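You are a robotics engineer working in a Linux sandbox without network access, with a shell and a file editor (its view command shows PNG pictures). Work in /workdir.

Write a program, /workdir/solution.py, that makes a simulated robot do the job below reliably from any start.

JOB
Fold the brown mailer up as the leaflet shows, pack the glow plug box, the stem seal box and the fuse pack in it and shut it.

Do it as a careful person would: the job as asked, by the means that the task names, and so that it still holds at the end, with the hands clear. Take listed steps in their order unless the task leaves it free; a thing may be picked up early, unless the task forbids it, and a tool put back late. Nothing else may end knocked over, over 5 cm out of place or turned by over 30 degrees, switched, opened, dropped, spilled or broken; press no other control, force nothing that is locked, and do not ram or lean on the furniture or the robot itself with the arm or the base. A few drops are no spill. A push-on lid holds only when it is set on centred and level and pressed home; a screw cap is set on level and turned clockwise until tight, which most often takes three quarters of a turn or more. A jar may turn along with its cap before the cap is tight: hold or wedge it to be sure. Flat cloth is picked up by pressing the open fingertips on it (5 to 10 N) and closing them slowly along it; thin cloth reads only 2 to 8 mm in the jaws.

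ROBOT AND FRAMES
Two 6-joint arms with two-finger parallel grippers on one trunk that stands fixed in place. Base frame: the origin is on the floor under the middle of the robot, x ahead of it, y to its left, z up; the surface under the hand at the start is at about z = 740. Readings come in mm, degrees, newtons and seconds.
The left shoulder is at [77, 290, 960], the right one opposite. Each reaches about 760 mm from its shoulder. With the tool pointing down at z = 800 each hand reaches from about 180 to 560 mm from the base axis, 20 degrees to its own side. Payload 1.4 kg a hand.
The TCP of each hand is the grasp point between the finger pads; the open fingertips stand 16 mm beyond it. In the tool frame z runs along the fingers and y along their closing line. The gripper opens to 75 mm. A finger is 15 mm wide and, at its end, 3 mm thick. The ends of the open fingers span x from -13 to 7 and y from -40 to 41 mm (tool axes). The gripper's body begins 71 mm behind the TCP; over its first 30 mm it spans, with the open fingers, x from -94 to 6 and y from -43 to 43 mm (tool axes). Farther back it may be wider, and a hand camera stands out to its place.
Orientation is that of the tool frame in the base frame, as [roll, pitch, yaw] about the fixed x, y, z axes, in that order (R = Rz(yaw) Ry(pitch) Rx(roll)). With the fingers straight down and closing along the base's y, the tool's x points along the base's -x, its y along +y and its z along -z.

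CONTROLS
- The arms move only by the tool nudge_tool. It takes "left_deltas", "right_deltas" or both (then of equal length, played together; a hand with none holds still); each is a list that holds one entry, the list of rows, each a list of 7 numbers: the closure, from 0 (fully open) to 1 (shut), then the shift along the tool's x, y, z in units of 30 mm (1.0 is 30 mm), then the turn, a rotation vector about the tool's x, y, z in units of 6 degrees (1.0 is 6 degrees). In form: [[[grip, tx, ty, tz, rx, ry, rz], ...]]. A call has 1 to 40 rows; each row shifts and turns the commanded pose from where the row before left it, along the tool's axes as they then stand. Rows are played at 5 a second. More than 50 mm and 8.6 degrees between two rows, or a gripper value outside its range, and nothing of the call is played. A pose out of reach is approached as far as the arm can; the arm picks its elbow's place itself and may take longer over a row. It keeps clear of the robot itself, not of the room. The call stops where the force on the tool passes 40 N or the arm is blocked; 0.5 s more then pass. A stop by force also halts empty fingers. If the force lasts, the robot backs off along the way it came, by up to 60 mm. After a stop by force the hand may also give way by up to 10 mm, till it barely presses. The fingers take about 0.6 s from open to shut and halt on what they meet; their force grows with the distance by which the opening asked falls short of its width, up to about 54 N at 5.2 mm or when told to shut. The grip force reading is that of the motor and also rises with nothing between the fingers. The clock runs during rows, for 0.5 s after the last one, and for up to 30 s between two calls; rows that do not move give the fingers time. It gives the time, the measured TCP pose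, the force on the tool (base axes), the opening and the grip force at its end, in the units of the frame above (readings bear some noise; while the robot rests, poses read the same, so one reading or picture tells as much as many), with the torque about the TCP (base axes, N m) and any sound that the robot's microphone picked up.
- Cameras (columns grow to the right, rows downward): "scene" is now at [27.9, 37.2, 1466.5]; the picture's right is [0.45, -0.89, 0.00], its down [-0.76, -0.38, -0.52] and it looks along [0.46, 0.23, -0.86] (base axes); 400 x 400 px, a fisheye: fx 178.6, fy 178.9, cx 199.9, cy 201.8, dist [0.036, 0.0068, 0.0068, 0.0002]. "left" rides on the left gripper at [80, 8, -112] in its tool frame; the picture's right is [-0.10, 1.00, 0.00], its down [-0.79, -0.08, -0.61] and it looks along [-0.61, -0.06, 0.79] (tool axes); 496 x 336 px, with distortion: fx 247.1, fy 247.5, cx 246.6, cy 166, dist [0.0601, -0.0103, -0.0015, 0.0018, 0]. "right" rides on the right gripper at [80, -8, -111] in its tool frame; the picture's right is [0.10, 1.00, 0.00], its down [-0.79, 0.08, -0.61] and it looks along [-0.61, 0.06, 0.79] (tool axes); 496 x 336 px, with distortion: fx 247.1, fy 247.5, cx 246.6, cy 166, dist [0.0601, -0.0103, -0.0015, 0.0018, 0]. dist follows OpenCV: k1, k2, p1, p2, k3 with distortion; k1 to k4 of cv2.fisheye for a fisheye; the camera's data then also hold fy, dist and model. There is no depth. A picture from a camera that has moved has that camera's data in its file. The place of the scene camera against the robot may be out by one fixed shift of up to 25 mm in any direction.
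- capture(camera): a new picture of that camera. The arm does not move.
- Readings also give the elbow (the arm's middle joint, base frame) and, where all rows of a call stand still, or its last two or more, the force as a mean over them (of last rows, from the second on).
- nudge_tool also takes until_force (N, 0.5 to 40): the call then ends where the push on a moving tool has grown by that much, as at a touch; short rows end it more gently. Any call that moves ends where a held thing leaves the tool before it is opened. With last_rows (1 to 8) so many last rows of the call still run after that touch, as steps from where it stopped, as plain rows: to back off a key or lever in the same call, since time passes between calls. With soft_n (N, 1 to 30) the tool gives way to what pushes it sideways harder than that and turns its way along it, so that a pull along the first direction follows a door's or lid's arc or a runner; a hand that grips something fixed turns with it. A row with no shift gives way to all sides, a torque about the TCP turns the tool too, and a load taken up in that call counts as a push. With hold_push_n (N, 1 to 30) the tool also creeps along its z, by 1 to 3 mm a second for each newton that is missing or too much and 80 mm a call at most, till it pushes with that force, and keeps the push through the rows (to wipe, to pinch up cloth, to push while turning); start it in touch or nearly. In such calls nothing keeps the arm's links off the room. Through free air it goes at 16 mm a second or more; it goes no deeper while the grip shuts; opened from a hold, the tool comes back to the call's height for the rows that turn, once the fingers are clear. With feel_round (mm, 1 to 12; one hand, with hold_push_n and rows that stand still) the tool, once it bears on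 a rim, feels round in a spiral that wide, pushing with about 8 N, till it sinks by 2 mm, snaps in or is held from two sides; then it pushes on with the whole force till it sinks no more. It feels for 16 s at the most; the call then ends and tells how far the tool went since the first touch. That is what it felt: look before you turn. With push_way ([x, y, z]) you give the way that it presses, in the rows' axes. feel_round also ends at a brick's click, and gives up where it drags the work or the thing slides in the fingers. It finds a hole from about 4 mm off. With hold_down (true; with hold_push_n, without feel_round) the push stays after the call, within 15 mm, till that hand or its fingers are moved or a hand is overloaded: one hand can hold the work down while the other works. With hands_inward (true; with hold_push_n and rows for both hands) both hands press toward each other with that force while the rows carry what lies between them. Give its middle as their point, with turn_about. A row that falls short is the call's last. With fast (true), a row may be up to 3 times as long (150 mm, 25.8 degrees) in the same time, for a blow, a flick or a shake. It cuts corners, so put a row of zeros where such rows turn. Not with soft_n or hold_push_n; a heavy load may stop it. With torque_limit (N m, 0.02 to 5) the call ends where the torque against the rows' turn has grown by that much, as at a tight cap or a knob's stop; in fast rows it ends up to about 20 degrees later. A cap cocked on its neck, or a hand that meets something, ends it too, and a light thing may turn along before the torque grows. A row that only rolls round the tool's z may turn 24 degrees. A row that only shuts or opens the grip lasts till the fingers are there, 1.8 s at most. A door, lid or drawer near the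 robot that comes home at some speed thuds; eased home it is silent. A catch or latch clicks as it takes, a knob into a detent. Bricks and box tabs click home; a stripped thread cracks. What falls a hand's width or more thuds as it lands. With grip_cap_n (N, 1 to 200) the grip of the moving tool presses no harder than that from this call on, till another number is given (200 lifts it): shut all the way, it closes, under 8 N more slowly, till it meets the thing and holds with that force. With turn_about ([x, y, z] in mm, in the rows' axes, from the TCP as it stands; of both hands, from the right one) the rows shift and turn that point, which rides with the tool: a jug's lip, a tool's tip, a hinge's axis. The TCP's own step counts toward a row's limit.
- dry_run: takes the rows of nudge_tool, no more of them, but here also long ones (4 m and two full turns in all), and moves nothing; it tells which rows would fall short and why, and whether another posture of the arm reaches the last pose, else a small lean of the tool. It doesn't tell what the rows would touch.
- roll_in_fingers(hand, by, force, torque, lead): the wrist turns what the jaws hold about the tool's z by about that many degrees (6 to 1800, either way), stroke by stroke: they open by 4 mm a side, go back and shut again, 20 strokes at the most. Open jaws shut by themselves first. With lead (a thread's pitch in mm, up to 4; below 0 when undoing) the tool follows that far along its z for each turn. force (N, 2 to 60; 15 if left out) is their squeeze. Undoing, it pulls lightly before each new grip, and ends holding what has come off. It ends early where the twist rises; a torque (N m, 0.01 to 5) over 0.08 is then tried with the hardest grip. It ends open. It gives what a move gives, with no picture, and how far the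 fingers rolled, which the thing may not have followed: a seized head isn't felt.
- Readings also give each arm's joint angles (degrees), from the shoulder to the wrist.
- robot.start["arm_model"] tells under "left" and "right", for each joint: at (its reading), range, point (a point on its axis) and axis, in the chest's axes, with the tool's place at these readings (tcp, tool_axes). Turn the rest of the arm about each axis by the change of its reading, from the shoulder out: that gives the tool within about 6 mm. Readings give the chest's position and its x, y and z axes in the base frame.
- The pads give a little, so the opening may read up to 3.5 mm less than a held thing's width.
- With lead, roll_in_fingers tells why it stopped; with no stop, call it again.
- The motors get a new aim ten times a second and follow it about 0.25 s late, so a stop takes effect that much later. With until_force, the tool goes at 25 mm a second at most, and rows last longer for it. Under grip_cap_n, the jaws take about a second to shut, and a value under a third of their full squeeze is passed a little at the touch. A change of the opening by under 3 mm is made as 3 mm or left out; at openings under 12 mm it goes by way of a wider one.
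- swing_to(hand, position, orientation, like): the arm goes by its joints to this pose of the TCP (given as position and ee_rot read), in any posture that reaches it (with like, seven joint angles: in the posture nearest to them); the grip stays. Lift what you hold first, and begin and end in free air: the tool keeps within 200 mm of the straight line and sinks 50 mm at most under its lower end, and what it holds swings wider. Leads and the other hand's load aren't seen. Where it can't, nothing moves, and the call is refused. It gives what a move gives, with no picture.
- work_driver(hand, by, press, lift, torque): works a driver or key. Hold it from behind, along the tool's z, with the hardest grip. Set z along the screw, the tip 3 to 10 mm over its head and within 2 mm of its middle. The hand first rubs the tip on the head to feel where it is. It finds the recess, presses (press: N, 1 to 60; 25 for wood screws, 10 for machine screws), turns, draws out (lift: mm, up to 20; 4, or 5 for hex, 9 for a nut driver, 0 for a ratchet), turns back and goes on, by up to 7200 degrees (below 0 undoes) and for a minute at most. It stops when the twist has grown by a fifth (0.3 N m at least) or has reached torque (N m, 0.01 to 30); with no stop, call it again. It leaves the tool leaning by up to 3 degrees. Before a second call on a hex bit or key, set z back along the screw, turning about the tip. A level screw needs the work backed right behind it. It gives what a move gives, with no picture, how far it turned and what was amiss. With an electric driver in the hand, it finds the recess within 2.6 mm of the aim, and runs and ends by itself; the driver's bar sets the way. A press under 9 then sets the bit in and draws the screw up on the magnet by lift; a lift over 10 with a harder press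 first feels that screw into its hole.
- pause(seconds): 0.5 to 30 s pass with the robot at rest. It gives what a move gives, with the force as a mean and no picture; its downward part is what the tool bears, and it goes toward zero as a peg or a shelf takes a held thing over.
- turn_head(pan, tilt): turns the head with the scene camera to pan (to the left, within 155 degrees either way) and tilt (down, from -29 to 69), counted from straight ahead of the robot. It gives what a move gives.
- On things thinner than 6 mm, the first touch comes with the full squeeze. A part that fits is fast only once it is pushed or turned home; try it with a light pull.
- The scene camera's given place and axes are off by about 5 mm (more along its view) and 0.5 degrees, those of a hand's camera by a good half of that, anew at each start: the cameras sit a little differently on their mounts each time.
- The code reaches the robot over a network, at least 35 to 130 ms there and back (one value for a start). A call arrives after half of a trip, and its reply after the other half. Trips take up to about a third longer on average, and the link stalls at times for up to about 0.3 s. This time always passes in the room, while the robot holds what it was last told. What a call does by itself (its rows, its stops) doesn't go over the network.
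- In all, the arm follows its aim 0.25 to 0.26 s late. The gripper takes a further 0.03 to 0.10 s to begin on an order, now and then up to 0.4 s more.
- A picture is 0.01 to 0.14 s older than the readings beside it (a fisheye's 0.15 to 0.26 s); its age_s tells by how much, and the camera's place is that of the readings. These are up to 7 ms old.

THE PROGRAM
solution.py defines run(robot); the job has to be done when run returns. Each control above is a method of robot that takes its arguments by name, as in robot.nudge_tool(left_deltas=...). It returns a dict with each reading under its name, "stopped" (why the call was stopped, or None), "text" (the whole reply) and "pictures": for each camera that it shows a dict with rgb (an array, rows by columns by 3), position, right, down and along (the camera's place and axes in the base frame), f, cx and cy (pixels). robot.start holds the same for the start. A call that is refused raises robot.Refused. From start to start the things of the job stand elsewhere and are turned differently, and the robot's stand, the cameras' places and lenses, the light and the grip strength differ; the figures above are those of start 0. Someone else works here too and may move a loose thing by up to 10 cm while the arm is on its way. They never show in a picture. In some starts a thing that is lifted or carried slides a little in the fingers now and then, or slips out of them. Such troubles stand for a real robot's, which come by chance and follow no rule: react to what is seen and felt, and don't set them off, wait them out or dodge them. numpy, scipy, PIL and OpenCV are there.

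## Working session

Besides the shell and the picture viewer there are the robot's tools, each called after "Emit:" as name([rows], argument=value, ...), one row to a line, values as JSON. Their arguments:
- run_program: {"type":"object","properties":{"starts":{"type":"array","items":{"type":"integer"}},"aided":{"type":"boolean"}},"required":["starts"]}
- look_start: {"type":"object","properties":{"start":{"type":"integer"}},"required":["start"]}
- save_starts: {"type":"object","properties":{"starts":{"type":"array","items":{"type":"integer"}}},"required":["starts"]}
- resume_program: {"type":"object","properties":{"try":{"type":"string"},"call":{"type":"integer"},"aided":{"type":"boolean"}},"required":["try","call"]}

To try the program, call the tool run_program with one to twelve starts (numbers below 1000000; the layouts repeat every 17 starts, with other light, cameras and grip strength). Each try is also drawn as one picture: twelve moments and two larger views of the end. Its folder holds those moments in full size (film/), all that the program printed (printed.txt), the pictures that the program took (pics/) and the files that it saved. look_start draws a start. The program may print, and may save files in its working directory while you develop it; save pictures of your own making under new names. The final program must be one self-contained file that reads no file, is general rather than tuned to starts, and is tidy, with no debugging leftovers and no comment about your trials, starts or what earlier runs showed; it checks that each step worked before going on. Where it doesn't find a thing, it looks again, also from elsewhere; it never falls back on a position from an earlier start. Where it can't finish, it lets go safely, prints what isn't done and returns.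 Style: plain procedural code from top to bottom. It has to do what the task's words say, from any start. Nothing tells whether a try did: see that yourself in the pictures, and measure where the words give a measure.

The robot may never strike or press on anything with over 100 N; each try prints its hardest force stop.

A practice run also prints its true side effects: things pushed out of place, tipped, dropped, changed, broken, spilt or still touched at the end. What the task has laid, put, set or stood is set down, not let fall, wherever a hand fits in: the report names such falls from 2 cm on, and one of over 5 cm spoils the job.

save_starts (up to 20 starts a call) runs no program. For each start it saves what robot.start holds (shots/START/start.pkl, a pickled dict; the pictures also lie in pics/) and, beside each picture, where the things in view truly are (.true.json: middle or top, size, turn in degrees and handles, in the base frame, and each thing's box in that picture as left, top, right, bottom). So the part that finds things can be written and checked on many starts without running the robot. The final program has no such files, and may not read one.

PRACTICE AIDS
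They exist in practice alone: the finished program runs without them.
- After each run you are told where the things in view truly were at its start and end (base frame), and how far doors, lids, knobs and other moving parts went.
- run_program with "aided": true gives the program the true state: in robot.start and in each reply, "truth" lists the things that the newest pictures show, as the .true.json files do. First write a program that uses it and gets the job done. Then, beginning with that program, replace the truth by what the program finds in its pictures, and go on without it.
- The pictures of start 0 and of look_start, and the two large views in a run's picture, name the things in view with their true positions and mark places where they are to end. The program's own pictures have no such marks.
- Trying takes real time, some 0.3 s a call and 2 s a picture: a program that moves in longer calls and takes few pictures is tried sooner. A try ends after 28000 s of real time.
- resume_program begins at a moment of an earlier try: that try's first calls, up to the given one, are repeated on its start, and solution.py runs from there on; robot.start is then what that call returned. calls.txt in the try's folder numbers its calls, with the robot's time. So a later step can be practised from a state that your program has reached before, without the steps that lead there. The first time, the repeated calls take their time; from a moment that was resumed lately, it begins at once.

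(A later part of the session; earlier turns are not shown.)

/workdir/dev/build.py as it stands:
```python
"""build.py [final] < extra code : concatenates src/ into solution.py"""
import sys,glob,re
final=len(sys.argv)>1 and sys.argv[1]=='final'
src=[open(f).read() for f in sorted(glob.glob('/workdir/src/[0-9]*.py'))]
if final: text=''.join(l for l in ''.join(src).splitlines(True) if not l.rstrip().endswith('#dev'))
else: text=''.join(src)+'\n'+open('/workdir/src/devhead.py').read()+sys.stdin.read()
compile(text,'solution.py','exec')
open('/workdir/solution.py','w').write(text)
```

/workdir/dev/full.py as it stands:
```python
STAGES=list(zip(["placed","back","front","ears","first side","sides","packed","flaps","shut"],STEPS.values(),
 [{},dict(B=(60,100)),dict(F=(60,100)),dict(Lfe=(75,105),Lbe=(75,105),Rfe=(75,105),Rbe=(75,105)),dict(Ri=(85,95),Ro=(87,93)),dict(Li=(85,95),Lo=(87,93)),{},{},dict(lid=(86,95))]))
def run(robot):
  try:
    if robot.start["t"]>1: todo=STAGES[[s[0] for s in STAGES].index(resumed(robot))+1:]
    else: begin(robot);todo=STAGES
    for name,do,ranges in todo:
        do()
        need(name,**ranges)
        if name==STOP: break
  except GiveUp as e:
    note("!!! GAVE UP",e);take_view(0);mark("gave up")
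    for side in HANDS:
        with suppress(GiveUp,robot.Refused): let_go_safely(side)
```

```bash
cd /workdir; for d in runs/075_*; do echo "## $d"; grep -n -E "swing_wall r|hand_over|^measured.*back|swing_wall l|!!|RETRY|MARK back" $d/log.txt | cut -c1-170; done
```

```text
## runs/075_start136011
131:397 swing_wall r[121.  48.  56.] e[-2. -6.  1.] F[-0.  0. -2.] o2  box(378,17,-95 z1 t1) B=73 F=1 Rbe=27
132:measured [378.7  15.6 -94.6] {'back': 74, 'back ear+': 37}
133:measured [378.6  14.3 -94.9] {'back': 74, 'back ear+': 37}
134:403 hand_over_ l[-124.   72.   48.] e[-1. -4. -2.] F[ 1. -6.  2.] o40  box(379,17,-95 z1 t1) B=74
135:405 hand_over_ l[-125.   74.   47.] e[-1. -2. -3.] F[ 1. -4. -0.] o2  box(379,16,-95 z1 t1) Rbe=28
136:407 hand_over_ r[133.  63.  56.] e[ 1. -1.  1.] F[ 1. -0. -1.] o36  box(379,16,-95 z2 t2) B=72 Rbe=23
137:408 hand_over_ r[181.  49.  85.] e[1. 7. 2.] F[-0. -2.  2.] o36  box(378,16,-95 z2 t2)
138:416 swing_wall l[-121.   19.   38.] e[ 2. -6.  1.] F[ 1. -0. -3.] o2  box(386,-1,-89 z5 t2) B=133 Lbe=2 Lfe=1 Li=1 Lo=-1 Lt=1 Rbe=4 Ro=-3
139:442 swing_wall l[-124.   68.   50.] e[-0. -0. -1.] F[-0.  4. -1.] o2  box(402,0,-85 z3 t1) B=82 Lbe=0 Rbe=10 Ro=0
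142:measured [403.7  -1.1 -85.1] {'back': 75, 'back ear+': 30}
143:=== MARK back t 451.5 (402,0,-86) B=75 Rbe=10 own [404.  -1. -85.]
## runs/075_start1762
143:415 swing_wall r[117.  48.  55.] e[-6. -6.  0.] F[ 0.  1. -4.] o2  box(375,15,-94) B=74 Rbe=28
144:measured [375.9  14.2 -93.6] {'back': 75, 'back ear+': 37}
145:measured [375.3  12.5 -93.7] {'back': 74, 'back ear+': 37}
146:422 hand_over_ l[-126.   71.   47.] e[-2. -5. -4.] F[ 1. -5.  2.] o40  box(375,14,-94) Rbe=29
147:423 hand_over_ l[-126.   72.   46.] e[-2. -3. -4.] F[ 1. -1. -0.] o2  B=75
148:425 hand_over_ r[130.  63.  53.] e[-1. -0. -1.] F[-0.  0. -2.] o36  box(375,14,-94 z1 t1) B=73 Rbe=24
149:426 hand_over_ r[179.  50.  82.] e[-0.  8. -1.] F[ 0. -2.  2.] o36  
150:434 swing_wall l[-122.   21.   38.] e[ 2. -4.  1.] F[ 2. -0. -4.] o2  box(387,-2,-89 z6 t2) B=133 F=1 Lbe=2 Lfe=1 Li=1 Lo=-1 Lt=1 Rbe=4 Ro=-3
151:459 swing_wall l[-126.   69.   50.] e[-2.  0. -1.] F[-0.  4. -1.] o2  box(403,0,-86 z3 t1) B=81 Lbe=0 Rbe=10 Ro=0
154:measured [404.8   0.4 -85.5] {'back': 76, 'back ear+': 30}
155:=== MARK back t 469.0 (403,0,-86) B=74 Rbe=10 own [405.   0. -85.]
## runs/075_start238005
117:281 swing_wall r[120.  47.  55.] e[-3. -7.  0.] F[ 1.  0. -3.] o2  box(376,14,-94 z1 t1) B=74 F=1 Rbe=29
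118:measured [375.8  13.1 -93.3] {'back': 74, 'back ear+': 38}
119:measured [376.2  11.6 -93.6] {'back': 74, 'back ear+': 37}
120:287 hand_over_ l[-127.   74.   49.] e[-3. -1. -1.] F[-0.  1. -0.] o40  box(378,13,-94 z1 t1)
121:289 hand_over_ l[-127.   77.   49.] e[-3.  2. -1.] F[-0.  4.  1.] o2  box(380,14,-94 z2 t1)
122:291 hand_over_ r[130.  60.  55.] e[-1. -2. -0.] F[-0.  2. -2.] o36  box(378,13,-93 z3 t2) B=72 Rbe=23
123:292 hand_over_ r[179.  47.  84.] e[1. 6. 1.] F[ 1. -2.  2.] o36  box(377,13,-93 z3 t2)
124:300 swing_wall l[-123.   20.   38.] e[ 1. -5.  2.] F[ 1. -1. -5.] o2  box(392,-3,-88 z5 t2) B=133 Lbe=2 Lfe=1 Li=1 Lo=-1 Lt=1 Rbe=4
125:325 swing_wall l[-126.   68.   51.] e[-2. -0. -1.] F[-0.  4. -1.] o2  box(405,-1,-85 z2 t1) B=82 Lbe=-1 Rbe=10
128:measured [405.8  -1.9 -84.3] {'back': 76, 'back ear+': 30}
129:=== MARK back t 334.7 (405,-1,-85) B=75 Rbe=10 own [406.  -2. -84.]
## runs/075_start255013
113:311 swing_wall r[120.  47.  55.] e[-4. -7.  0.] F[ 0.  2. -2.] o2  box(373,8,-92 z1 t1) B=74 F=1 Rbe=30
114:measured [372.3  10.  -91.8] {'back': 75, 'back ear+': 38}
115:measured [371.9   7.7 -91.8] {'back': 74, 'back ear+': 38}
116:318 hand_over_ l[-125.   73.   47.] e[-1. -3. -3.] F[ 0. -5.  3.] o40  box(375,8,-92 z2 t1) Rbe=31
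117:320 hand_over_ l[-124.   75.   47.] e[-0. -0. -3.] F[ 0. -2. -0.] o2  box(375,9,-92 z2 t1)
118:321 hand_over_ r[127.  61.  55.] e[-1. -2.  1.] F[-1.  0. -2.] o36  box(375,8,-92 z2 t1) B=73 Rbe=24
119:322 hand_over_ r[177.  46.  84.] e[2. 7. 1.] F[ 1. -2.  2.] o36  box(374,8,-92 z2 t1) B=72
120:331 swing_wall l[-121.   21.   37.] e[ 3. -4.  1.] F[-0.  0. -4.] o2  box(390,-4,-89 z5 t1) B=133 Lbe=2 Lfe=1 Li=1 Lo=-1 Lt=1 Rbe=4
121:356 swing_wall l[-124.   70.   49.] e[-0.  2. -2.] F[ 0.  4. -1.] o2  box(406,-1,-85 z2 t1) B=83 Lbe=-1 Rbe=9
124:measured [405.7   0.5 -85.2] {'back': 77, 'back ear+': 31}
125:=== MARK back t 365.7 (406,-1,-85) B=76 Rbe=9 own [406.   1. -85.]
## runs/075_start272006
117:328 swing_wall r[122.  46.  55.] e[-2. -8.  0.] F[ 0. -1. -2.] o2  box(374,7,-93 z2 t2) B=73 F=2 Rbe=30
118:measured [373.8   6.6 -92.7] {'back': 74, 'back ear+': 37}
119:measured [374.5   5.8 -92.5] {'back': 75, 'back ear+': 37}
120:335 hand_over_ l[-126.   72.   47.] e[-2. -3. -3.] F[ 1. -4.  2.] o40  box(375,7,-93 z3 t2) B=74 Rbe=31
121:337 hand_over_ l[-126.   73.   47.] e[-2. -2. -3.] F[-0. -3. -0.] o2  box(376,7,-93 z3 t2)
122:338 hand_over_ r[125.  58.  56.] e[ 0. -3.  1.] F[-0.  1. -2.] o36  box(375,7,-93 z3 t2) B=72 Lbe=1 Rbe=23
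123:340 hand_over_ r[174.  44.  85.] e[1. 5. 2.] F[ 1. -3.  3.] o36  
124:348 swing_wall l[-121.   22.   36.] e[ 3. -4. -0.] F[ 1. -1. -3.] o2  box(391,-4,-88 z5 t2) B=133 F=1 Lbe=2 Lfe=1 Li=1 Lo=-1 Lt=1 Rbe=5
125:373 swing_wall l[-125.   70.   50.] e[-1.  2. -2.] F[-0.  4. -1.] o2  box(407,0,-85 z4 t2) B=81 Lbe=-1 Rbe=10
128:measured [407.2  -1.  -85.1] {'back': 76, 'back ear+': 31}
129:=== MARK back t 382.8 (406,-1,-85) Rbe=10 B=74 own [407.  -1. -85.]
## runs/075_start289015
113:316 swing_wall r[119.  48.  53.] e[-4. -6. -1.] F[-0.  0. -4.] o2  box(368,9,-90 z3 t2) B=73 F=2 Rbe=33
114:measured [368.5   8.7 -89.8] {'back': 75, 'back ear+': 38}
115:measured [365.6   8.5 -89.7] {'back': 75, 'back ear+': 37}
116:323 hand_over_ l[-125.   72.   48.] e[-1. -3. -3.] F[ 1. -4.  1.] o40  box(369,9,-90 z3 t2)
117:325 hand_over_ l[-125.   73.   48.] e[-1. -2. -3.] F[ 1.  1. -0.] o2  
118:327 hand_over_ r[128.  62.  55.] e[-3. -2. -0.] F[ 1. -2. -1.] o36  box(368,8,-90 z4 t3) B=72 Rbe=24
119:328 hand_over_ r[177.  45.  83.] e[-0.  6.  0.] F[ 1. -2.  2.] o36  
120:336 swing_wall l[-121.   22.   37.] e[ 3. -4.  1.] F[ 1.  1. -3.] o2  box(389,-4,-88 z7 t3) B=132 F=1 Lbe=1 Lfe=1 Li=1 Lo=-1 Lt=1 Rbe=7
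121:361 swing_wall l[-124.   71.   50.] e[-1.  2. -2.] F[-0.  5. -1.] o2  box(406,-1,-86 z4 t2) B=80 Lbe=0 Rbe=11
124:measured [405.9  -1.2 -85.4] {'back': 75, 'back ear+': 30}
125:=== MARK back t 371.4 (406,-1,-86) B=74 Rbe=11 own [406.  -1. -85.]
```

```bash
cd /workdir && cp -r src bak/src_075 && (echo "STOP=None"; cat dev/full.py) | python3 dev/build.py; python3 -c "
print([s%17 for s in [306001,323002,340006,357008,374013,391014,408015,425016,442004,459007,476009,493011]])"
```

```text
[1, 2, 6, 8, 13, 14, 15, 16, 4, 7, 9, 11]
```

Emit:
run_program(starts=[306001,323002,340006,357008,374013,391014,408015,425016,442004,459007,476009,493011], aided=true)

```text
start 306001: the program ran to its end; ended at 1339 s after 760 calls; force stops 0; side effects: none; picture: runs/076_start306001/film.png
truly, at the start (base frame, mm): brown mailer middle [351.0, 146.0, 741.0], turned -94.0 degrees; glow plug box middle [550.0, 467.0, 748.0], turned 105.0 degrees; brown mailer inside top [355.0, 146.0, 743.0], turned -94.0 degrees; stem seal box middle [529.0, -115.0, 748.0], turned 175.0 degrees; fuse pack middle [372.0, -223.0, 748.0], turned -124.0 degrees; brown mailer left outer wall middle [362.0, 286.0, 741.0], turned to 0.0 degrees (shut 90.0, open 0.0); brown mailer left wall top middle [365.0, 325.0, 741.0], turned to 0.0 degrees (shut 90.0, open 0.0); brown mailer left front ear middle [264.0, 280.0, 741.0], turned to -0.0 degrees (shut 90.0, open 0.0); brown mailer left inner wall middle [368.0, 365.0, 741.0], turned to 0.0 degrees (shut 90.0, open 0.0); brown mailer right inner wall middle [335.0, -72.0, 741.0], turned to 0.0 degrees (shut 90.0, open 0.0); brown mailer right wall top middle [338.0, -33.0, 741.0], turned to 0.0 degrees (shut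 90.0, open 0.0); brown mailer left back ear middle [457.0, 266.0, 741.0], turned to 0.0 degrees (shut 90.0, open 0.0); brown mailer right front ear middle [246.0, 26.0, 741.0], turned to -0.0 degrees (shut 90.0, open 0.0); brown mailer right outer wall middle [341.0, 6.0, 741.0], turned to -0.0 degrees (shut 90.0, open 0.0); brown mailer front wall middle [254.0, 153.0, 741.0], turned to 0.0 degrees (shut 90.0, open 0.0); brown mailer back wall middle [449.0, 139.0, 741.0], turned to -0.0 degrees (shut 90.0, open 0.0)
truly, at the end (base frame, mm): brown mailer middle [422.0, 11.0, 741.0], turned -92.0 degrees; glow plug box middle [425.0, 1.0, 768.0], turned -93.0 degrees; stem seal box middle [423.0, 35.0, 751.0], turned 178.0 degrees; fuse pack middle [420.0, -28.0, 751.0], turned 178.0 degrees; brown mailer left wall top middle [426.0, 111.0, 815.0], turned to 88.5 degrees (shut 90.0, open 0.0)
truly, parts that move: brown mailer left outer wall turns from 90 (shut) to 0 (open) degrees: 0 at the start, -1.2 to 90.3 on the way, 89.6 at the end; brown mailer left wall top turns from 90 (shut) to 0 (open) degrees: 0 at the start, -0.1 to 99.6 on the way, 88.5 at the end; brown mailer left front ear turns from 90 (shut) to 0 (open) degrees: -0 at the start, -0 to 164.8 on the way, 89.5 at the end; brown mailer left inner wall turns from 90 (shut) to 0 (open) degrees: 0 at the start, 0 to 111.5 on the way, 90.9 at the end; brown mailer right inner wall turns from 90 (shut) to 0 (open) degrees: 0 at the start, 0 to 112 on the way, 88.5 at the end; brown mailer right wall top turns from 90 (shut) to 0 (open) degrees: 0 at the start, 0 to 99.6 on the way, 91 at the end; brown mailer left back ear turns from 90 (shut) to 0 (open) degrees: 0 at the start, 0 to 171.4 on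 the way, 89.6 at the end; brown mailer right front ear turns from 90 (shut) to 0 (open) degrees: -0 at the start, -3.7 to 164.5 on the way, 89.5 at the end

start 323002: the program ran to its end; ended at 1250 s after 682 calls; force stops 0; side effects: none; picture: runs/076_start323002/film.png
truly, at the start (base frame, mm): brown mailer middle [395.0, 63.0, 741.0], turned -83.0 degrees; glow plug box middle [376.0, 465.0, 748.0], turned 153.0 degrees; brown mailer inside top [399.0, 63.0, 743.0], turned -83.0 degrees; stem seal box middle [296.0, -296.0, 748.0], turned -100.0 degrees; fuse pack middle [577.0, -160.0, 748.0], turned 160.0 degrees; brown mailer left front ear middle [284.0, 178.0, 741.0], turned to -0.0 degrees (shut 90.0, open 0.0); brown mailer right front ear middle [314.0, -75.0, 741.0], turned to -0.0 degrees (shut 90.0, open 0.0); brown mailer left outer wall middle [378.0, 202.0, 741.0], turned to 0.0 degrees (shut 90.0, open 0.0); brown mailer left wall top middle [374.0, 241.0, 741.0], turned to 0.0 degrees (shut 90.0, open 0.0); brown mailer front wall middle [298.0, 51.0, 741.0], turned to 0.0 degrees (shut 90.0, open 0.0); brown mailer left inner wall middle [369.0, 280.0, 741.0], turned to 0.0 degrees (shut 90.0, open 0.0); brown mailer right outer wall middle [411.0, -76.0, 741.0], turned to -0.0 degrees (shut 90.0, open 0.0); brown mailer right wall top middle [416.0, -116.0, 741.0], turned to 0.0 degrees (shut 90.0, open 0.0); brown mailer right inner wall middle [420.0, -155.0, 741.0], turned to 0.0 degrees (shut 90.0, open 0.0); brown mailer left back ear middle [476.0, 201.0, 741.0], turned to 0.0 degrees (shut 90.0, open 0.0); brown mailer back wall middle [492.0, 74.0, 741.0], turned to -0.0 degrees (shut 90.0, open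 0.0)
truly, at the end (base frame, mm): brown mailer middle [418.0, 16.0, 741.0], turned -92.0 degrees; glow plug box middle [417.0, 7.0, 768.0], turned 86.0 degrees; stem seal box middle [414.0, 38.0, 751.0], turned 179.0 degrees; fuse pack middle [412.0, -23.0, 751.0], turned 177.0 degrees; brown mailer left wall top middle [422.0, 117.0, 814.0], turned to 91.3 degrees (shut 90.0, open 0.0)
truly, parts that move: brown mailer left front ear turns from 90 (shut) to 0 (open) degrees: -0 at the start, -0 to 166.2 on the way, 89.5 at the end; brown mailer right front ear turns from 90 (shut) to 0 (open) degrees: -0 at the start, -3.6 to 166.2 on the way, 89.6 at the end; brown mailer left outer wall turns from 90 (shut) to 0 (open) degrees: 0 at the start, -1.4 to 90.3 on the way, 89.6 at the end; brown mailer left wall top turns from 90 (shut) to 0 (open) degrees: 0 at the start, -0.4 to 99.5 on the way, 91.3 at the end; brown mailer front wall turns from 90 (shut) to 0 (open) degrees: 0 at the start, -0.4 to 125.4 on the way, 89.4 at the end; brown mailer left inner wall turns from 90 (shut) to 0 (open) degrees: 0 at the start, -0.3 to 112.1 on the way, 88.2 at the end; brown mailer right outer wall turns from 90 (shut) to 0 (open) degrees: -0 at the start, -0 to 90.3 on the way, 89.6 at the end; brown mailer right wall top turns from 90 (shut) to 0 (open) degrees: 0 at the start, 0 to 99.3 on the way, 91.4 at the end

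start 340006: the program ran to its end; ended at 1312 s after 703 calls; force stops 1, the hardest at 40 N; side effects: none; picture: runs/076_start340006/film.png
truly, at the start (base frame, mm): brown mailer middle [364.0, -122.0, 741.0], turned -83.0 degrees; glow plug box middle [528.0, 219.0, 748.0], turned 97.0 degrees; brown mailer inside top [368.0, -121.0, 743.0], turned -83.0 degrees; stem seal box middle [613.0, -378.0, 748.0], turned 62.0 degrees; fuse pack middle [425.0, -463.0, 748.0], turned 177.0 degrees; brown mailer left front ear middle [252.0, -7.0, 741.0], turned to -0.0 degrees (shut 90.0, open 0.0); brown mailer left wall top middle [342.0, 57.0, 741.0], turned to 0.0 degrees (shut 90.0, open 0.0); brown mailer left outer wall middle [347.0, 17.0, 741.0], turned to 0.0 degrees (shut 90.0, open 0.0); brown mailer left inner wall middle [337.0, 96.0, 741.0], turned to 0.0 degrees (shut 90.0, open 0.0); brown mailer front wall middle [267.0, -134.0, 741.0], turned to 0.0 degrees (shut 90.0, open 0.0); brown mailer left back ear middle [444.0, 17.0, 741.0], turned to 0.0 degrees (shut 90.0, open 0.0); brown mailer right front ear middle [283.0, -260.0, 741.0], turned to 0.0 degrees (shut 90.0, open 0.0); brown mailer right outer wall middle [381.0, -261.0, 741.0], turned to 0.0 degrees (shut 90.0, open 0.0); brown mailer right wall top middle [386.0, -300.0, 741.0], turned to 0.0 degrees (shut 90.0, open 0.0); brown mailer right inner wall middle [390.0, -339.0, 741.0], turned to 0.0 degrees (shut 90.0, open 0.0); brown mailer back wall middle [461.0, -110.0, 741.0], turned to -0.0 degrees (shut 90.0, open 0.0)
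truly, at the end (base frame, mm): brown mailer middle [421.0, 14.0, 741.0], turned -94.0 degrees; glow plug box middle [422.0, 3.0, 768.0], turned 85.0 degrees; stem seal box middle [421.0, 37.0, 751.0], turned -3.0 degrees; fuse pack middle [419.0, -26.0, 751.0], turned 177.0 degrees
truly, parts that move: brown mailer left front ear turns from 90 (shut) to 0 (open) degrees: -0 at the start, -0 to 165.8 on the way, 89.5 at the end; brown mailer left wall top turns from 90 (shut) to 0 (open) degrees: 0 at the start, -0.1 to 99.6 on the way, 91.2 at the end; brown mailer left outer wall turns from 90 (shut) to 0 (open) degrees: 0 at the start, -0.7 to 90.3 on the way, 89.6 at the end; brown mailer left inner wall turns from 90 (shut) to 0 (open) degrees: 0 at the start, 0 to 108.4 on the way, 88.2 at the end; brown mailer front wall turns from 90 (shut) to 0 (open) degrees: 0 at the start, -0.5 to 125.6 on the way, 89.3 at the end; brown mailer left back ear turns from 90 (shut) to 0 (open) degrees: 0 at the start, -0.5 to 167.6 on the way, 89.5 at the end; brown mailer right front ear turns from 90 (shut) to 0 (open) degrees: 0 at the start, -4.8 to 165.7 on the way, 89.5 at the end; brown mailer right outer wall turns from 90 (shut) to 0 (open) degrees: 0 at the start, 0 to 90.4 on the way, 89.6 at the end

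start 357008: the program ran to its end; ended at 1276 s after 697 calls; force stops 0; side effects: none; picture: runs/076_start357008/film.png
truly, at the start (base frame, mm): brown mailer middle [378.0, 36.0, 741.0], turned -103.0 degrees; glow plug box middle [445.0, 345.0, 748.0], turned -122.0 degrees; brown mailer inside top [382.0, 36.0, 743.0], turned -103.0 degrees; stem seal box middle [462.0, -306.0, 748.0], turned 48.0 degrees; fuse pack middle [590.0, -376.0, 748.0], turned -101.0 degrees; brown mailer right inner wall middle [328.0, -177.0, 741.0], turned to 0.0 degrees (shut 90.0, open 0.0); brown mailer right wall top middle [337.0, -139.0, 741.0], turned to 0.0 degrees (shut 90.0, open 0.0); brown mailer right outer wall middle [346.0, -100.0, 741.0], turned to 0.0 degrees (shut 90.0, open 0.0); brown mailer right back ear middle [443.0, -110.0, 741.0], turned to 0.0 degrees (shut 90.0, open 0.0); brown mailer right front ear middle [255.0, -66.0, 741.0], turned to -0.0 degrees (shut 90.0, open 0.0); brown mailer front wall middle [283.0, 59.0, 741.0], turned to 0.0 degrees (shut 90.0, open 0.0); brown mailer right lid wing middle [541.0, -124.0, 741.0], turned to 0.0 degrees (shut 90.0, open 0.0); brown mailer left front ear middle [313.0, 183.0, 741.0], turned to -0.0 degrees (shut 90.0, open 0.0); brown mailer back wall middle [474.0, 14.0, 741.0], turned to -0.0 degrees (shut 90.0, open 0.0); brown mailer left outer wall middle [410.0, 173.0, 741.0], turned to 0.0 degrees (shut 90.0, open 0.0); brown mailer left wall top middle [419.0, 212.0, 741.0], turned to 0.0 degrees (shut 90.0, open 0.0)
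truly, at the end (base frame, mm): brown mailer middle [427.0, 17.0, 741.0], turned -91.0 degrees; glow plug box middle [429.0, 8.0, 768.0], turned 87.0 degrees; stem seal box middle [427.0, 39.0, 751.0], turned -1.0 degrees; fuse pack middle [424.0, -24.0, 751.0], turned -1.0 degrees; brown mailer left wall top middle [429.0, 117.0, 814.0], turned to 91.6 degrees (shut 90.0, open 0.0)
truly, parts that move: brown mailer right inner wall turns from 90 (shut) to 0 (open) degrees: 0 at the start, 0 to 111.7 on the way, 89.9 at the end; brown mailer right wall top turns from 90 (shut) to 0 (open) degrees: 0 at the start, -0.1 to 98.7 on the way, 89.5 at the end; brown mailer right outer wall turns from 90 (shut) to 0 (open) degrees: 0 at the start, -4.8 to 90.4 on the way, 89.6 at the end; brown mailer right back ear turns from 90 (shut) to 0 (open) degrees: 0 at the start, 0 to 172 on the way, 89.6 at the end; brown mailer right front ear turns from 90 (shut) to 0 (open) degrees: -0 at the start, -3.9 to 165 on the way, 89.5 at the end; brown mailer front wall turns from 90 (shut) to 0 (open) degrees: 0 at the start, -0.4 to 125.9 on the way, 89.4 at the end; brown mailer right lid wing turns from 90 (shut) to 0 (open) degrees: 0 at the start, -1.1 to 172 on the way, 91.6 at the end; brown mailer left front ear turns from 90 (shut) to 0 (open) degrees: -0 at the start, -0 to 164.9 on the way, 89.5 at the end

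start 374013: the program ran to its end; ended at 1231 s after 673 calls; force stops 0; side effects: none; picture: runs/076_start374013/film.png
truly, at the start (base frame, mm): brown mailer middle [358.0, -139.0, 741.0], turned -117.0 degrees; glow plug box middle [262.0, 333.0, 748.0], turned 137.0 degrees; brown mailer inside top [361.0, -141.0, 743.0], turned -117.0 degrees; stem seal box middle [291.0, -458.0, 748.0], turned -82.0 degrees; fuse pack middle [513.0, -485.0, 748.0], turned -118.0 degrees; brown mailer right outer wall middle [295.0, -264.0, 741.0], turned to 0.0 degrees (shut 90.0, open 0.0); brown mailer right wall top middle [277.0, -300.0, 741.0], turned to 0.0 degrees (shut 90.0, open 0.0); brown mailer left front ear middle [329.0, 18.0, 741.0], turned to -0.0 degrees (shut 90.0, open 0.0); brown mailer right inner wall middle [259.0, -335.0, 741.0], turned to 0.0 degrees (shut 90.0, open 0.0); brown mailer right back ear middle [387.0, -297.0, 741.0], turned to 0.0 degrees (shut 90.0, open 0.0); brown mailer front wall middle [271.0, -95.0, 741.0], turned to 0.0 degrees (shut 90.0, open 0.0); brown mailer right front ear middle [214.0, -210.0, 741.0], turned to -0.0 degrees (shut 90.0, open 0.0); brown mailer left outer wall middle [421.0, -14.0, 741.0], turned to 0.0 degrees (shut 90.0, open 0.0); brown mailer left wall top middle [439.0, 22.0, 741.0], turned to 0.0 degrees (shut 90.0, open 0.0); brown mailer back wall middle [446.0, -183.0, 741.0], turned to -0.0 degrees (shut 90.0, open 0.0); brown mailer right lid wing middle [478.0, -333.0, 741.0], turned to 0.0 degrees (shut 90.0, open 0.0)
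truly, at the end (base frame, mm): brown mailer middle [417.0, 11.0, 741.0], turned -92.0 degrees; glow plug box middle [421.0, 4.0, 768.0], turned 85.0 degrees; stem seal box middle [414.0, 37.0, 751.0], turned -2.0 degrees; fuse pack middle [413.0, -25.0, 751.0], turned 178.0 degrees; brown mailer left wall top middle [421.0, 111.0, 814.0], turned to 91.5 degrees (shut 90.0, open 0.0)
truly, parts that move: brown mailer right outer wall turns from 90 (shut) to 0 (open) degrees: 0 at the start, 0 to 90.4 on the way, 89.6 at the end; brown mailer right wall top turns from 90 (shut) to 0 (open) degrees: 0 at the start, -0.1 to 98.5 on the way, 89.3 at the end; brown mailer left front ear turns from 90 (shut) to 0 (open) degrees: -0 at the start, -0 to 165.3 on the way, 89.6 at the end; brown mailer right inner wall turns from 90 (shut) to 0 (open) degrees: 0 at the start, 0 to 112.2 on the way, 90.1 at the end; brown mailer right back ear turns from 90 (shut) to 0 (open) degrees: 0 at the start, 0 to 172 on the way, 89.6 at the end; brown mailer front wall turns from 90 (shut) to 0 (open) degrees: 0 at the start, -0.3 to 127.5 on the way, 89.4 at the end; brown mailer right front ear turns from 90 (shut) to 0 (open) degrees: -0 at the start, -4.3 to 165.4 on the way, 89.6 at the end; brown mailer left outer wall turns from 90 (shut) to 0 (open) degrees: 0 at the start, -0.7 to 90.3 on the way, 89.6 at the end

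start 391014: the program ran to its end; ended at 1316 s after 729 calls; force stops 0; side effects: none; picture: runs/076_start391014/film.png
truly, at the start (base frame, mm): brown mailer middle [352.0, 90.0, 741.0], turned -130.0 degrees; glow plug box middle [408.0, 364.0, 748.0], turned -72.0 degrees; brown mailer inside top [355.0, 88.0, 743.0], turned -130.0 degrees; stem seal box middle [298.0, -199.0, 748.0], turned 104.0 degrees; fuse pack middle [434.0, -377.0, 748.0], turned 91.0 degrees; brown mailer right back ear middle [344.0, -70.0, 741.0], turned to 0.0 degrees (shut 90.0, open 0.0); brown mailer left front ear middle [359.0, 250.0, 741.0], turned to -0.0 degrees (shut 90.0, open 0.0); brown mailer front wall middle [277.0, 153.0, 741.0], turned to 0.0 degrees (shut 90.0, open 0.0); brown mailer left outer wall middle [441.0, 198.0, 741.0], turned to 0.0 degrees (shut 90.0, open 0.0); brown mailer right wall top middle [236.0, -48.0, 741.0], turned to 0.0 degrees (shut 90.0, open 0.0); brown mailer right outer wall middle [262.0, -17.0, 741.0], turned to 0.0 degrees (shut 90.0, open 0.0); brown mailer right lid wing middle [425.0, -126.0, 741.0], turned to 0.0 degrees (shut 90.0, open 0.0); brown mailer right inner wall middle [211.0, -78.0, 741.0], turned to 0.0 degrees (shut 90.0, open 0.0); brown mailer left wall top middle [467.0, 228.0, 741.0], turned to 0.0 degrees (shut 90.0, open 0.0); brown mailer left inner wall middle [492.0, 258.0, 741.0], turned to 0.0 degrees (shut 90.0, open 0.0); brown mailer left back ear middle [508.0, 126.0, 741.0], turned to 0.0 degrees (shut 90.0, open 0.0)
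truly, at the end (base frame, mm): brown mailer middle [423.0, 17.0, 741.0], turned -91.0 degrees; glow plug box middle [427.0, 6.0, 768.0], turned -92.0 degrees; stem seal box middle [422.0, 42.0, 751.0], turned -1.0 degrees; fuse pack middle [421.0, -22.0, 751.0], turned 179.0 degrees; brown mailer left wall top middle [426.0, 117.0, 815.0], turned to 89.8 degrees (shut 90.0, open 0.0)
truly, parts that move: brown mailer right back ear turns from 90 (shut) to 0 (open) degrees: 0 at the start, 0 to 172 on the way, 89.6 at the end; brown mailer left front ear turns from 90 (shut) to 0 (open) degrees: -0 at the start, -0 to 165.2 on the way, 89.5 at the end; brown mailer front wall turns from 90 (shut) to 0 (open) degrees: 0 at the start, 0 to 123.2 on the way, 89.4 at the end; brown mailer left outer wall turns from 90 (shut) to 0 (open) degrees: 0 at the start, -1.4 to 90.3 on the way, 89.6 at the end; brown mailer right wall top turns from 90 (shut) to 0 (open) degrees: 0 at the start, -0.1 to 98.7 on the way, 88.4 at the end; brown mailer right outer wall turns from 90 (shut) to 0 (open) degrees: 0 at the start, -4.7 to 90.4 on the way, 89.6 at the end; brown mailer right lid wing turns from 90 (shut) to 0 (open) degrees: 0 at the start, -0.9 to 172 on the way, 92.9 at the end; brown mailer right inner wall turns from 90 (shut) to 0 (open) degrees: 0 at the start, 0 to 111.7 on the way, 91 at the end

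start 408015: the program ran to its end; ended at 1397 s after 763 calls; force stops 0; side effects: none; picture: runs/076_start408015/film.png
truly, at the start (base frame, mm): brown mailer middle [337.0, 103.0, 741.0], turned -85.0 degrees; glow plug box middle [438.0, 470.0, 748.0], turned -118.0 degrees; brown mailer inside top [341.0, 103.0, 743.0], turned -85.0 degrees; stem seal box middle [356.0, -239.0, 748.0], turned -144.0 degrees; fuse pack middle [495.0, -126.0, 748.0], turned -36.0 degrees; brown mailer right inner wall middle [356.0, -116.0, 741.0], turned to 0.0 degrees (shut 90.0, open 0.0); brown mailer right wall top middle [352.0, -76.0, 741.0], turned to 0.0 degrees (shut 90.0, open 0.0); brown mailer left outer wall middle [326.0, 242.0, 741.0], turned to 0.0 degrees (shut 90.0, open 0.0); brown mailer right outer wall middle [349.0, -37.0, 741.0], turned to -0.0 degrees (shut 90.0, open 0.0); brown mailer left wall top middle [322.0, 282.0, 741.0], turned to 0.0 degrees (shut 90.0, open 0.0); brown mailer left back ear middle [423.0, 238.0, 741.0], turned to 0.0 degrees (shut 90.0, open 0.0); brown mailer right front ear middle [252.0, -32.0, 741.0], turned to -0.0 degrees (shut 90.0, open 0.0); brown mailer left front ear middle [230.0, 222.0, 741.0], turned to -0.0 degrees (shut 90.0, open 0.0); brown mailer left inner wall middle [319.0, 321.0, 741.0], turned to 0.0 degrees (shut 90.0, open 0.0); brown mailer back wall middle [435.0, 111.0, 741.0], turned to -0.0 degrees (shut 90.0, open 0.0); brown mailer front wall middle [240.0, 95.0, 741.0], turned to 0.0 degrees (shut 90.0, open 0.0)
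truly, at the end (base frame, mm): brown mailer middle [420.0, 11.0, 741.0], turned -90.0 degrees; glow plug box middle [422.0, 8.0, 768.0], turned 89.0 degrees; stem seal box middle [418.0, 36.0, 751.0], turned 179.0 degrees; fuse pack middle [418.0, -26.0, 751.0], turned 0.0 degrees; brown mailer left wall top middle [420.0, 111.0, 814.0], turned to 90.8 degrees (shut 90.0, open 0.0)
truly, parts that move: brown mailer right inner wall turns from 90 (shut) to 0 (open) degrees: 0 at the start, 0 to 112.5 on the way, 88.8 at the end; brown mailer right wall top turns from 90 (shut) to 0 (open) degrees: 0 at the start, -0.1 to 97.9 on the way, 90.6 at the end; brown mailer left outer wall turns from 90 (shut) to 0 (open) degrees: 0 at the start, -1.2 to 90.3 on the way, 89.6 at the end; brown mailer right outer wall turns from 90 (shut) to 0 (open) degrees: -0 at the start, -0 to 90.4 on the way, 89.6 at the end; brown mailer left wall top turns from 90 (shut) to 0 (open) degrees: 0 at the start, -0.1 to 99.4 on the way, 90.8 at the end; brown mailer left back ear turns from 90 (shut) to 0 (open) degrees: 0 at the start, -0.3 to 170.1 on the way, 89.5 at the end; brown mailer right front ear turns from 90 (shut) to 0 (open) degrees: -0 at the start, -3.8 to 165.3 on the way, 89.5 at the end; brown mailer left front ear turns from 90 (shut) to 0 (open) degrees: -0 at the start, -0 to 165.3 on the way, 89.5 at the end

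start 425016: the program ran to its end; ended at 1167 s after 629 calls; force stops 0; side effects: none; picture: runs/076_start425016/film.png
truly, at the start (base frame, mm): brown mailer middle [353.0, 68.0, 741.0], turned -115.0 degrees; glow plug box middle [404.0, 443.0, 748.0], turned -127.0 degrees; brown mailer inside top [356.0, 66.0, 743.0], turned -115.0 degrees; stem seal box middle [391.0, -429.0, 748.0], turned -172.0 degrees; fuse pack middle [419.0, -292.0, 748.0], turned 106.0 degrees; brown mailer right inner wall middle [259.0, -130.0, 741.0], turned to 0.0 degrees (shut 90.0, open 0.0); brown mailer right back ear middle [385.0, -89.0, 741.0], turned to 0.0 degrees (shut 90.0, open 0.0); brown mailer right wall top middle [275.0, -95.0, 741.0], turned to 0.0 degrees (shut 90.0, open 0.0); brown mailer right outer wall middle [293.0, -59.0, 741.0], turned to 0.0 degrees (shut 90.0, open 0.0); brown mailer right lid wing middle [477.0, -124.0, 741.0], turned to 0.0 degrees (shut 90.0, open 0.0); brown mailer front wall middle [265.0, 110.0, 741.0], turned to 0.0 degrees (shut 90.0, open 0.0); brown mailer right front ear middle [211.0, -6.0, 741.0], turned to -0.0 degrees (shut 90.0, open 0.0); brown mailer left front ear middle [320.0, 225.0, 741.0], turned to -0.0 degrees (shut 90.0, open 0.0); brown mailer back wall middle [441.0, 25.0, 741.0], turned to -0.0 degrees (shut 90.0, open 0.0); brown mailer left outer wall middle [413.0, 194.0, 741.0], turned to 0.0 degrees (shut 90.0, open 0.0); brown mailer lid middle [528.0, -16.0, 741.0], turned to -0.0 degrees (shut 90.0, open 0.0)
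truly, at the end (base frame, mm): brown mailer middle [421.0, 9.0, 741.0], turned -92.0 degrees; glow plug box middle [422.0, 2.0, 768.0], turned 87.0 degrees; stem seal box middle [420.0, 36.0, 751.0], turned 179.0 degrees; fuse pack middle [418.0, -27.0, 751.0], turned 178.0 degrees
truly, parts that move: brown mailer right inner wall turns from 90 (shut) to 0 (open) degrees: 0 at the start, 0 to 111.9 on the way, 88.1 at the end; brown mailer right back ear turns from 90 (shut) to 0 (open) degrees: 0 at the start, 0 to 172 on the way, 89.5 at the end; brown mailer right wall top turns from 90 (shut) to 0 (open) degrees: 0 at the start, -0.1 to 99.6 on the way, 91.4 at the end; brown mailer right outer wall turns from 90 (shut) to 0 (open) degrees: 0 at the start, 0 to 90.4 on the way, 89.6 at the end; brown mailer right lid wing turns from 90 (shut) to 0 (open) degrees: 0 at the start, -0.6 to 172 on the way, 91.9 at the end; brown mailer front wall turns from 90 (shut) to 0 (open) degrees: 0 at the start, -0.1 to 125.3 on the way, 89.3 at the end; brown mailer right front ear turns from 90 (shut) to 0 (open) degrees: -0 at the start, -4 to 164.4 on the way, 89.6 at the end; brown mailer left front ear turns from 90 (shut) to 0 (open) degrees: -0 at the start, -0 to 165.4 on the way, 89.5 at the end

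start 442004: the program ran to its end; ended at 1309 s after 696 calls; force stops 0; side effects: none; picture: runs/076_start442004/film.png
truly, at the start (base frame, mm): brown mailer middle [512.0, -132.0, 741.0], turned 34.0 degrees; glow plug box middle [556.0, 367.0, 748.0], turned -16.0 degrees; brown mailer inside top [510.0, -128.0, 743.0], turned 34.0 degrees; stem seal box middle [446.0, -417.0, 748.0], turned 22.0 degrees; fuse pack middle [646.0, -327.0, 748.0], turned -59.0 degrees; brown mailer left inner wall middle [331.0, -254.0, 741.0], turned to 0.0 degrees (shut 90.0, open 0.0); brown mailer left wall top middle [363.0, -232.0, 741.0], turned to 0.0 degrees (shut 90.0, open 0.0); brown mailer left outer wall middle [396.0, -210.0, 741.0], turned to -0.0 degrees (shut 90.0, open 0.0); brown mailer left front ear middle [461.0, -283.0, 741.0], turned to -0.0 degrees (shut 90.0, open 0.0); brown mailer left back ear middle [352.0, -123.0, 741.0], turned to 0.0 degrees (shut 90.0, open 0.0); brown mailer tuck flap middle [351.0, 106.0, 741.0], turned to -0.0 degrees (shut 90.0, open 0.0); brown mailer left lid wing middle [304.0, -37.0, 741.0], turned to 0.0 degrees (shut 90.0, open 0.0); brown mailer lid middle [403.0, 30.0, 741.0], turned to -0.0 degrees (shut 90.0, open 0.0); brown mailer front wall middle [567.0, -213.0, 741.0], turned to 0.0 degrees (shut 90.0, open 0.0); brown mailer back wall middle [457.0, -50.0, 741.0], turned to -0.0 degrees (shut 90.0, open 0.0); brown mailer right lid wing middle [502.0, 97.0, 741.0], turned to 0.0 degrees (shut 90.0, open 0.0)
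truly, at the end (base frame, mm): brown mailer middle [421.0, 18.0, 741.0], turned -93.0 degrees; glow plug box middle [424.0, 9.0, 768.0], turned -94.0 degrees; stem seal box middle [418.0, 39.0, 751.0], turned -3.0 degrees; fuse pack middle [416.0, -23.0, 751.0], turned -3.0 degrees; brown mailer left wall top middle [426.0, 118.0, 815.0], turned to 89.8 degrees (shut 90.0, open 0.0)
truly, parts that move: brown mailer left inner wall turns from 90 (shut) to 0 (open) degrees: 0 at the start, 0 to 109.5 on the way, 89.6 at the end; brown mailer left wall top turns from 90 (shut) to 0 (open) degrees: 0 at the start, -0.1 to 99.7 on the way, 89.8 at the end; brown mailer left outer wall turns from 90 (shut) to 0 (open) degrees: -0 at the start, -1 to 90.3 on the way, 89.6 at the end; brown mailer left front ear turns from 90 (shut) to 0 (open) degrees: -0 at the start, -0 to 165.1 on the way, 89.6 at the end; brown mailer left back ear turns from 90 (shut) to 0 (open) degrees: 0 at the start, -0.4 to 171.6 on the way, 89.5 at the end; brown mailer tuck flap turns from 90 (shut) to 0 (open) degrees: -0 at the start, -0 to 114.6 on the way, 88.1 at the end; brown mailer left lid wing turns from 90 (shut) to 0 (open) degrees: 0 at the start, -4.7 to 172 on the way, 92.5 at the end; brown mailer lid turns from 90 (shut) to 0 (open) degrees: -0 at the start, -3.7 to 91.5 on the way, 91.5 at the end

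start 459007: the program ran to its end; ended at 1313 s after 694 calls; force stops 0; side effects: none; picture: runs/076_start459007/film.png
truly, at the start (base frame, mm): brown mailer middle [347.0, 171.0, 741.0], turned -99.0 degrees; glow plug box middle [288.0, 499.0, 748.0], turned -134.0 degrees; brown mailer inside top [351.0, 171.0, 743.0], turned -99.0 degrees; stem seal box middle [424.0, -156.0, 748.0], turned 95.0 degrees; fuse pack middle [237.0, -204.0, 748.0], turned -105.0 degrees; brown mailer right wall top middle [317.0, -6.0, 741.0], turned to 0.0 degrees (shut 90.0, open 0.0); brown mailer right inner wall middle [311.0, -45.0, 741.0], turned to 0.0 degrees (shut 90.0, open 0.0); brown mailer right outer wall middle [324.0, 33.0, 741.0], turned to -0.0 degrees (shut 90.0, open 0.0); brown mailer right front ear middle [231.0, 61.0, 741.0], turned to -0.0 degrees (shut 90.0, open 0.0); brown mailer right back ear middle [421.0, 29.0, 741.0], turned to 0.0 degrees (shut 90.0, open 0.0); brown mailer left front ear middle [273.0, 313.0, 741.0], turned to -0.0 degrees (shut 90.0, open 0.0); brown mailer front wall middle [251.0, 187.0, 741.0], turned to 0.0 degrees (shut 90.0, open 0.0); brown mailer left outer wall middle [370.0, 309.0, 741.0], turned to 0.0 degrees (shut 90.0, open 0.0); brown mailer left wall top middle [377.0, 349.0, 741.0], turned to 0.0 degrees (shut 90.0, open 0.0); brown mailer back wall middle [444.0, 155.0, 741.0], turned to -0.0 degrees (shut 90.0, open 0.0); brown mailer left back ear middle [463.0, 281.0, 741.0], turned to 0.0 degrees (shut 90.0, open 0.0)
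truly, at the end (base frame, mm): brown mailer middle [421.0, 7.0, 741.0], turned -92.0 degrees; glow plug box middle [424.0, 5.0, 768.0], turned 86.0 degrees; stem seal box middle [417.0, 37.0, 751.0], turned -2.0 degrees; fuse pack middle [419.0, -27.0, 751.0], turned 178.0 degrees
truly, parts that move: brown mailer right wall top turns from 90 (shut) to 0 (open) degrees: 0 at the start, -0.1 to 98.8 on the way, 90.7 at the end; brown mailer right inner wall turns from 90 (shut) to 0 (open) degrees: 0 at the start, 0 to 112.5 on the way, 88.8 at the end; brown mailer right outer wall turns from 90 (shut) to 0 (open) degrees: -0 at the start, -3.8 to 90.4 on the way, 89.6 at the end; brown mailer right front ear turns from 90 (shut) to 0 (open) degrees: -0 at the start, -4.6 to 164.8 on the way, 89.5 at the end; brown mailer right back ear turns from 90 (shut) to 0 (open) degrees: 0 at the start, 0 to 172 on the way, 89.6 at the end; brown mailer left front ear turns from 90 (shut) to 0 (open) degrees: -0 at the start, -0 to 165.3 on the way, 89.5 at the end; brown mailer front wall turns from 90 (shut) to 0 (open) degrees: 0 at the start, -0.1 to 124.7 on the way, 89.4 at the end; brown mailer left outer wall turns from 90 (shut) to 0 (open) degrees: 0 at the start, -0.9 to 90.3 on the way, 89.6 at the end

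start 476009: the program ran to its end; ended at 1531 s after 808 calls; force stops 0; side effects: none; picture: runs/076_start476009/film.png
truly, at the start (base frame, mm): brown mailer middle [471.0, -20.0, 741.0], turned 29.0 degrees; glow plug box middle [562.0, 383.0, 748.0], turned 3.0 degrees; brown mailer inside top [469.0, -17.0, 743.0], turned 29.0 degrees; stem seal box middle [360.0, -342.0, 748.0], turned -126.0 degrees; fuse pack middle [682.0, -259.0, 748.0], turned 10.0 degrees; brown mailer left lid wing middle [273.0, 93.0, 741.0], turned to 0.0 degrees (shut 90.0, open 0.0); brown mailer lid middle [378.0, 150.0, 741.0], turned to -0.0 degrees (shut 90.0, open 0.0); brown mailer left back ear middle [313.0, 3.0, 741.0], turned to 0.0 degrees (shut 90.0, open 0.0); brown mailer tuck flap middle [333.0, 232.0, 741.0], turned to -0.0 degrees (shut 90.0, open 0.0); brown mailer back wall middle [424.0, 66.0, 741.0], turned to -0.0 degrees (shut 90.0, open 0.0); brown mailer left inner wall middle [279.0, -125.0, 741.0], turned to 0.0 degrees (shut 90.0, open 0.0); brown mailer right lid wing middle [482.0, 208.0, 741.0], turned to 0.0 degrees (shut 90.0, open 0.0); brown mailer left wall top middle [313.0, -106.0, 741.0], turned to 0.0 degrees (shut 90.0, open 0.0); brown mailer left outer wall middle [348.0, -87.0, 741.0], turned to -0.0 degrees (shut 90.0, open 0.0); brown mailer left front ear middle [405.0, -166.0, 741.0], turned to -0.0 degrees (shut 90.0, open 0.0); brown mailer right back ear middle [537.0, 126.0, 741.0], turned to 0.0 degrees (shut 90.0, open 0.0)
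truly, at the end (base frame, mm): brown mailer middle [426.0, 11.0, 741.0], turned -91.0 degrees; glow plug box middle [433.0, 4.0, 768.0], turned -91.0 degrees; stem seal box middle [428.0, 35.0, 751.0], turned 179.0 degrees; fuse pack middle [426.0, -27.0, 751.0], turned -1.0 degrees
truly, parts that move: brown mailer left lid wing turns from 90 (shut) to 0 (open) degrees: 0 at the start, -4.3 to 172 on the way, 91.6 at the end; brown mailer lid turns from 90 (shut) to 0 (open) degrees: -0 at the start, -3 to 91.5 on the way, 91.5 at the end; brown mailer left back ear turns from 90 (shut) to 0 (open) degrees: 0 at the start, -0.7 to 165.7 on the way, 89.6 at the end; brown mailer tuck flap turns from 90 (shut) to 0 (open) degrees: -0 at the start, -0 to 115.7 on the way, 88.1 at the end; brown mailer back wall turns from 90 (shut) to 0 (open) degrees: -0 at the start, -0 to 133.8 on the way, 90.7 at the end; brown mailer left inner wall turns from 90 (shut) to 0 (open) degrees: 0 at the start, 0 to 99.9 on the way, 87.4 at the end; brown mailer right lid wing turns from 90 (shut) to 0 (open) degrees: 0 at the start, -0.7 to 172 on the way, 91.7 at the end; brown mailer left wall top turns from 90 (shut) to 0 (open) degrees: 0 at the start, -0.1 to 99.7 on the way, 92.1 at the end

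start 493011: the program ran to its end; ended at 1369 s after 726 calls; force stops 0; side effects: none; picture: runs/076_start493011/film.png
truly, at the start (base frame, mm): brown mailer middle [442.0, -40.0, 741.0], turned -110.0 degrees; glow plug box middle [430.0, 303.0, 748.0], turned 161.0 degrees; brown mailer inside top [445.0, -42.0, 743.0], turned -110.0 degrees; stem seal box middle [295.0, -435.0, 748.0], turned 1.0 degrees; fuse pack middle [420.0, -378.0, 748.0], turned 25.0 degrees; brown mailer front wall middle [350.0, -6.0, 741.0], turned to 0.0 degrees (shut 90.0, open 0.0); brown mailer left front ear middle [396.0, 113.0, 741.0], turned to -0.0 degrees (shut 90.0, open 0.0); brown mailer right inner wall middle [365.0, -246.0, 741.0], turned to 0.0 degrees (shut 90.0, open 0.0); brown mailer right front ear middle [306.0, -126.0, 741.0], turned to -0.0 degrees (shut 90.0, open 0.0); brown mailer right wall top middle [379.0, -209.0, 741.0], turned to 0.0 degrees (shut 90.0, open 0.0); brown mailer right outer wall middle [393.0, -171.0, 741.0], turned to 0.0 degrees (shut 90.0, open 0.0); brown mailer left outer wall middle [490.0, 91.0, 741.0], turned to 0.0 degrees (shut 90.0, open 0.0); brown mailer right back ear middle [488.0, -194.0, 741.0], turned to 0.0 degrees (shut 90.0, open 0.0); brown mailer left wall top middle [504.0, 128.0, 741.0], turned to 0.0 degrees (shut 90.0, open 0.0); brown mailer left inner wall middle [518.0, 165.0, 741.0], turned to 0.0 degrees (shut 90.0, open 0.0); brown mailer back wall middle [534.0, -74.0, 741.0], turned to -0.0 degrees (shut 90.0, open 0.0)
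truly, at the end (base frame, mm): brown mailer middle [419.0, 11.0, 741.0], turned -92.0 degrees; glow plug box middle [422.0, 3.0, 768.0], turned 87.0 degrees; stem seal box middle [417.0, 35.0, 751.0], turned -2.0 degrees; fuse pack middle [413.0, -27.0, 751.0], turned -2.0 degrees; brown mailer left wall top middle [423.0, 111.0, 814.0], turned to 91.2 degrees (shut 90.0, open 0.0)
truly, parts that move: brown mailer front wall turns from 90 (shut) to 0 (open) degrees: 0 at the start, -0.1 to 125.2 on the way, 89.3 at the end; brown mailer left front ear turns from 90 (shut) to 0 (open) degrees: -0 at the start, -0 to 165 on the way, 89.5 at the end; brown mailer right inner wall turns from 90 (shut) to 0 (open) degrees: 0 at the start, 0 to 111.8 on the way, 90.3 at the end; brown mailer right front ear turns from 90 (shut) to 0 (open) degrees: -0 at the start, -4.5 to 165 on the way, 89.5 at the end; brown mailer right wall top turns from 90 (shut) to 0 (open) degrees: 0 at the start, -0.1 to 99.5 on the way, 89.1 at the end; brown mailer right outer wall turns from 90 (shut) to 0 (open) degrees: 0 at the start, -4 to 90.4 on the way, 89.6 at the end; brown mailer left outer wall turns from 90 (shut) to 0 (open) degrees: 0 at the start, -1 to 90.3 on the way, 89.6 at the end; brown mailer right back ear turns from 90 (shut) to 0 (open) degrees: 0 at the start, 0 to 172 on the way, 89.5 at the end
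```

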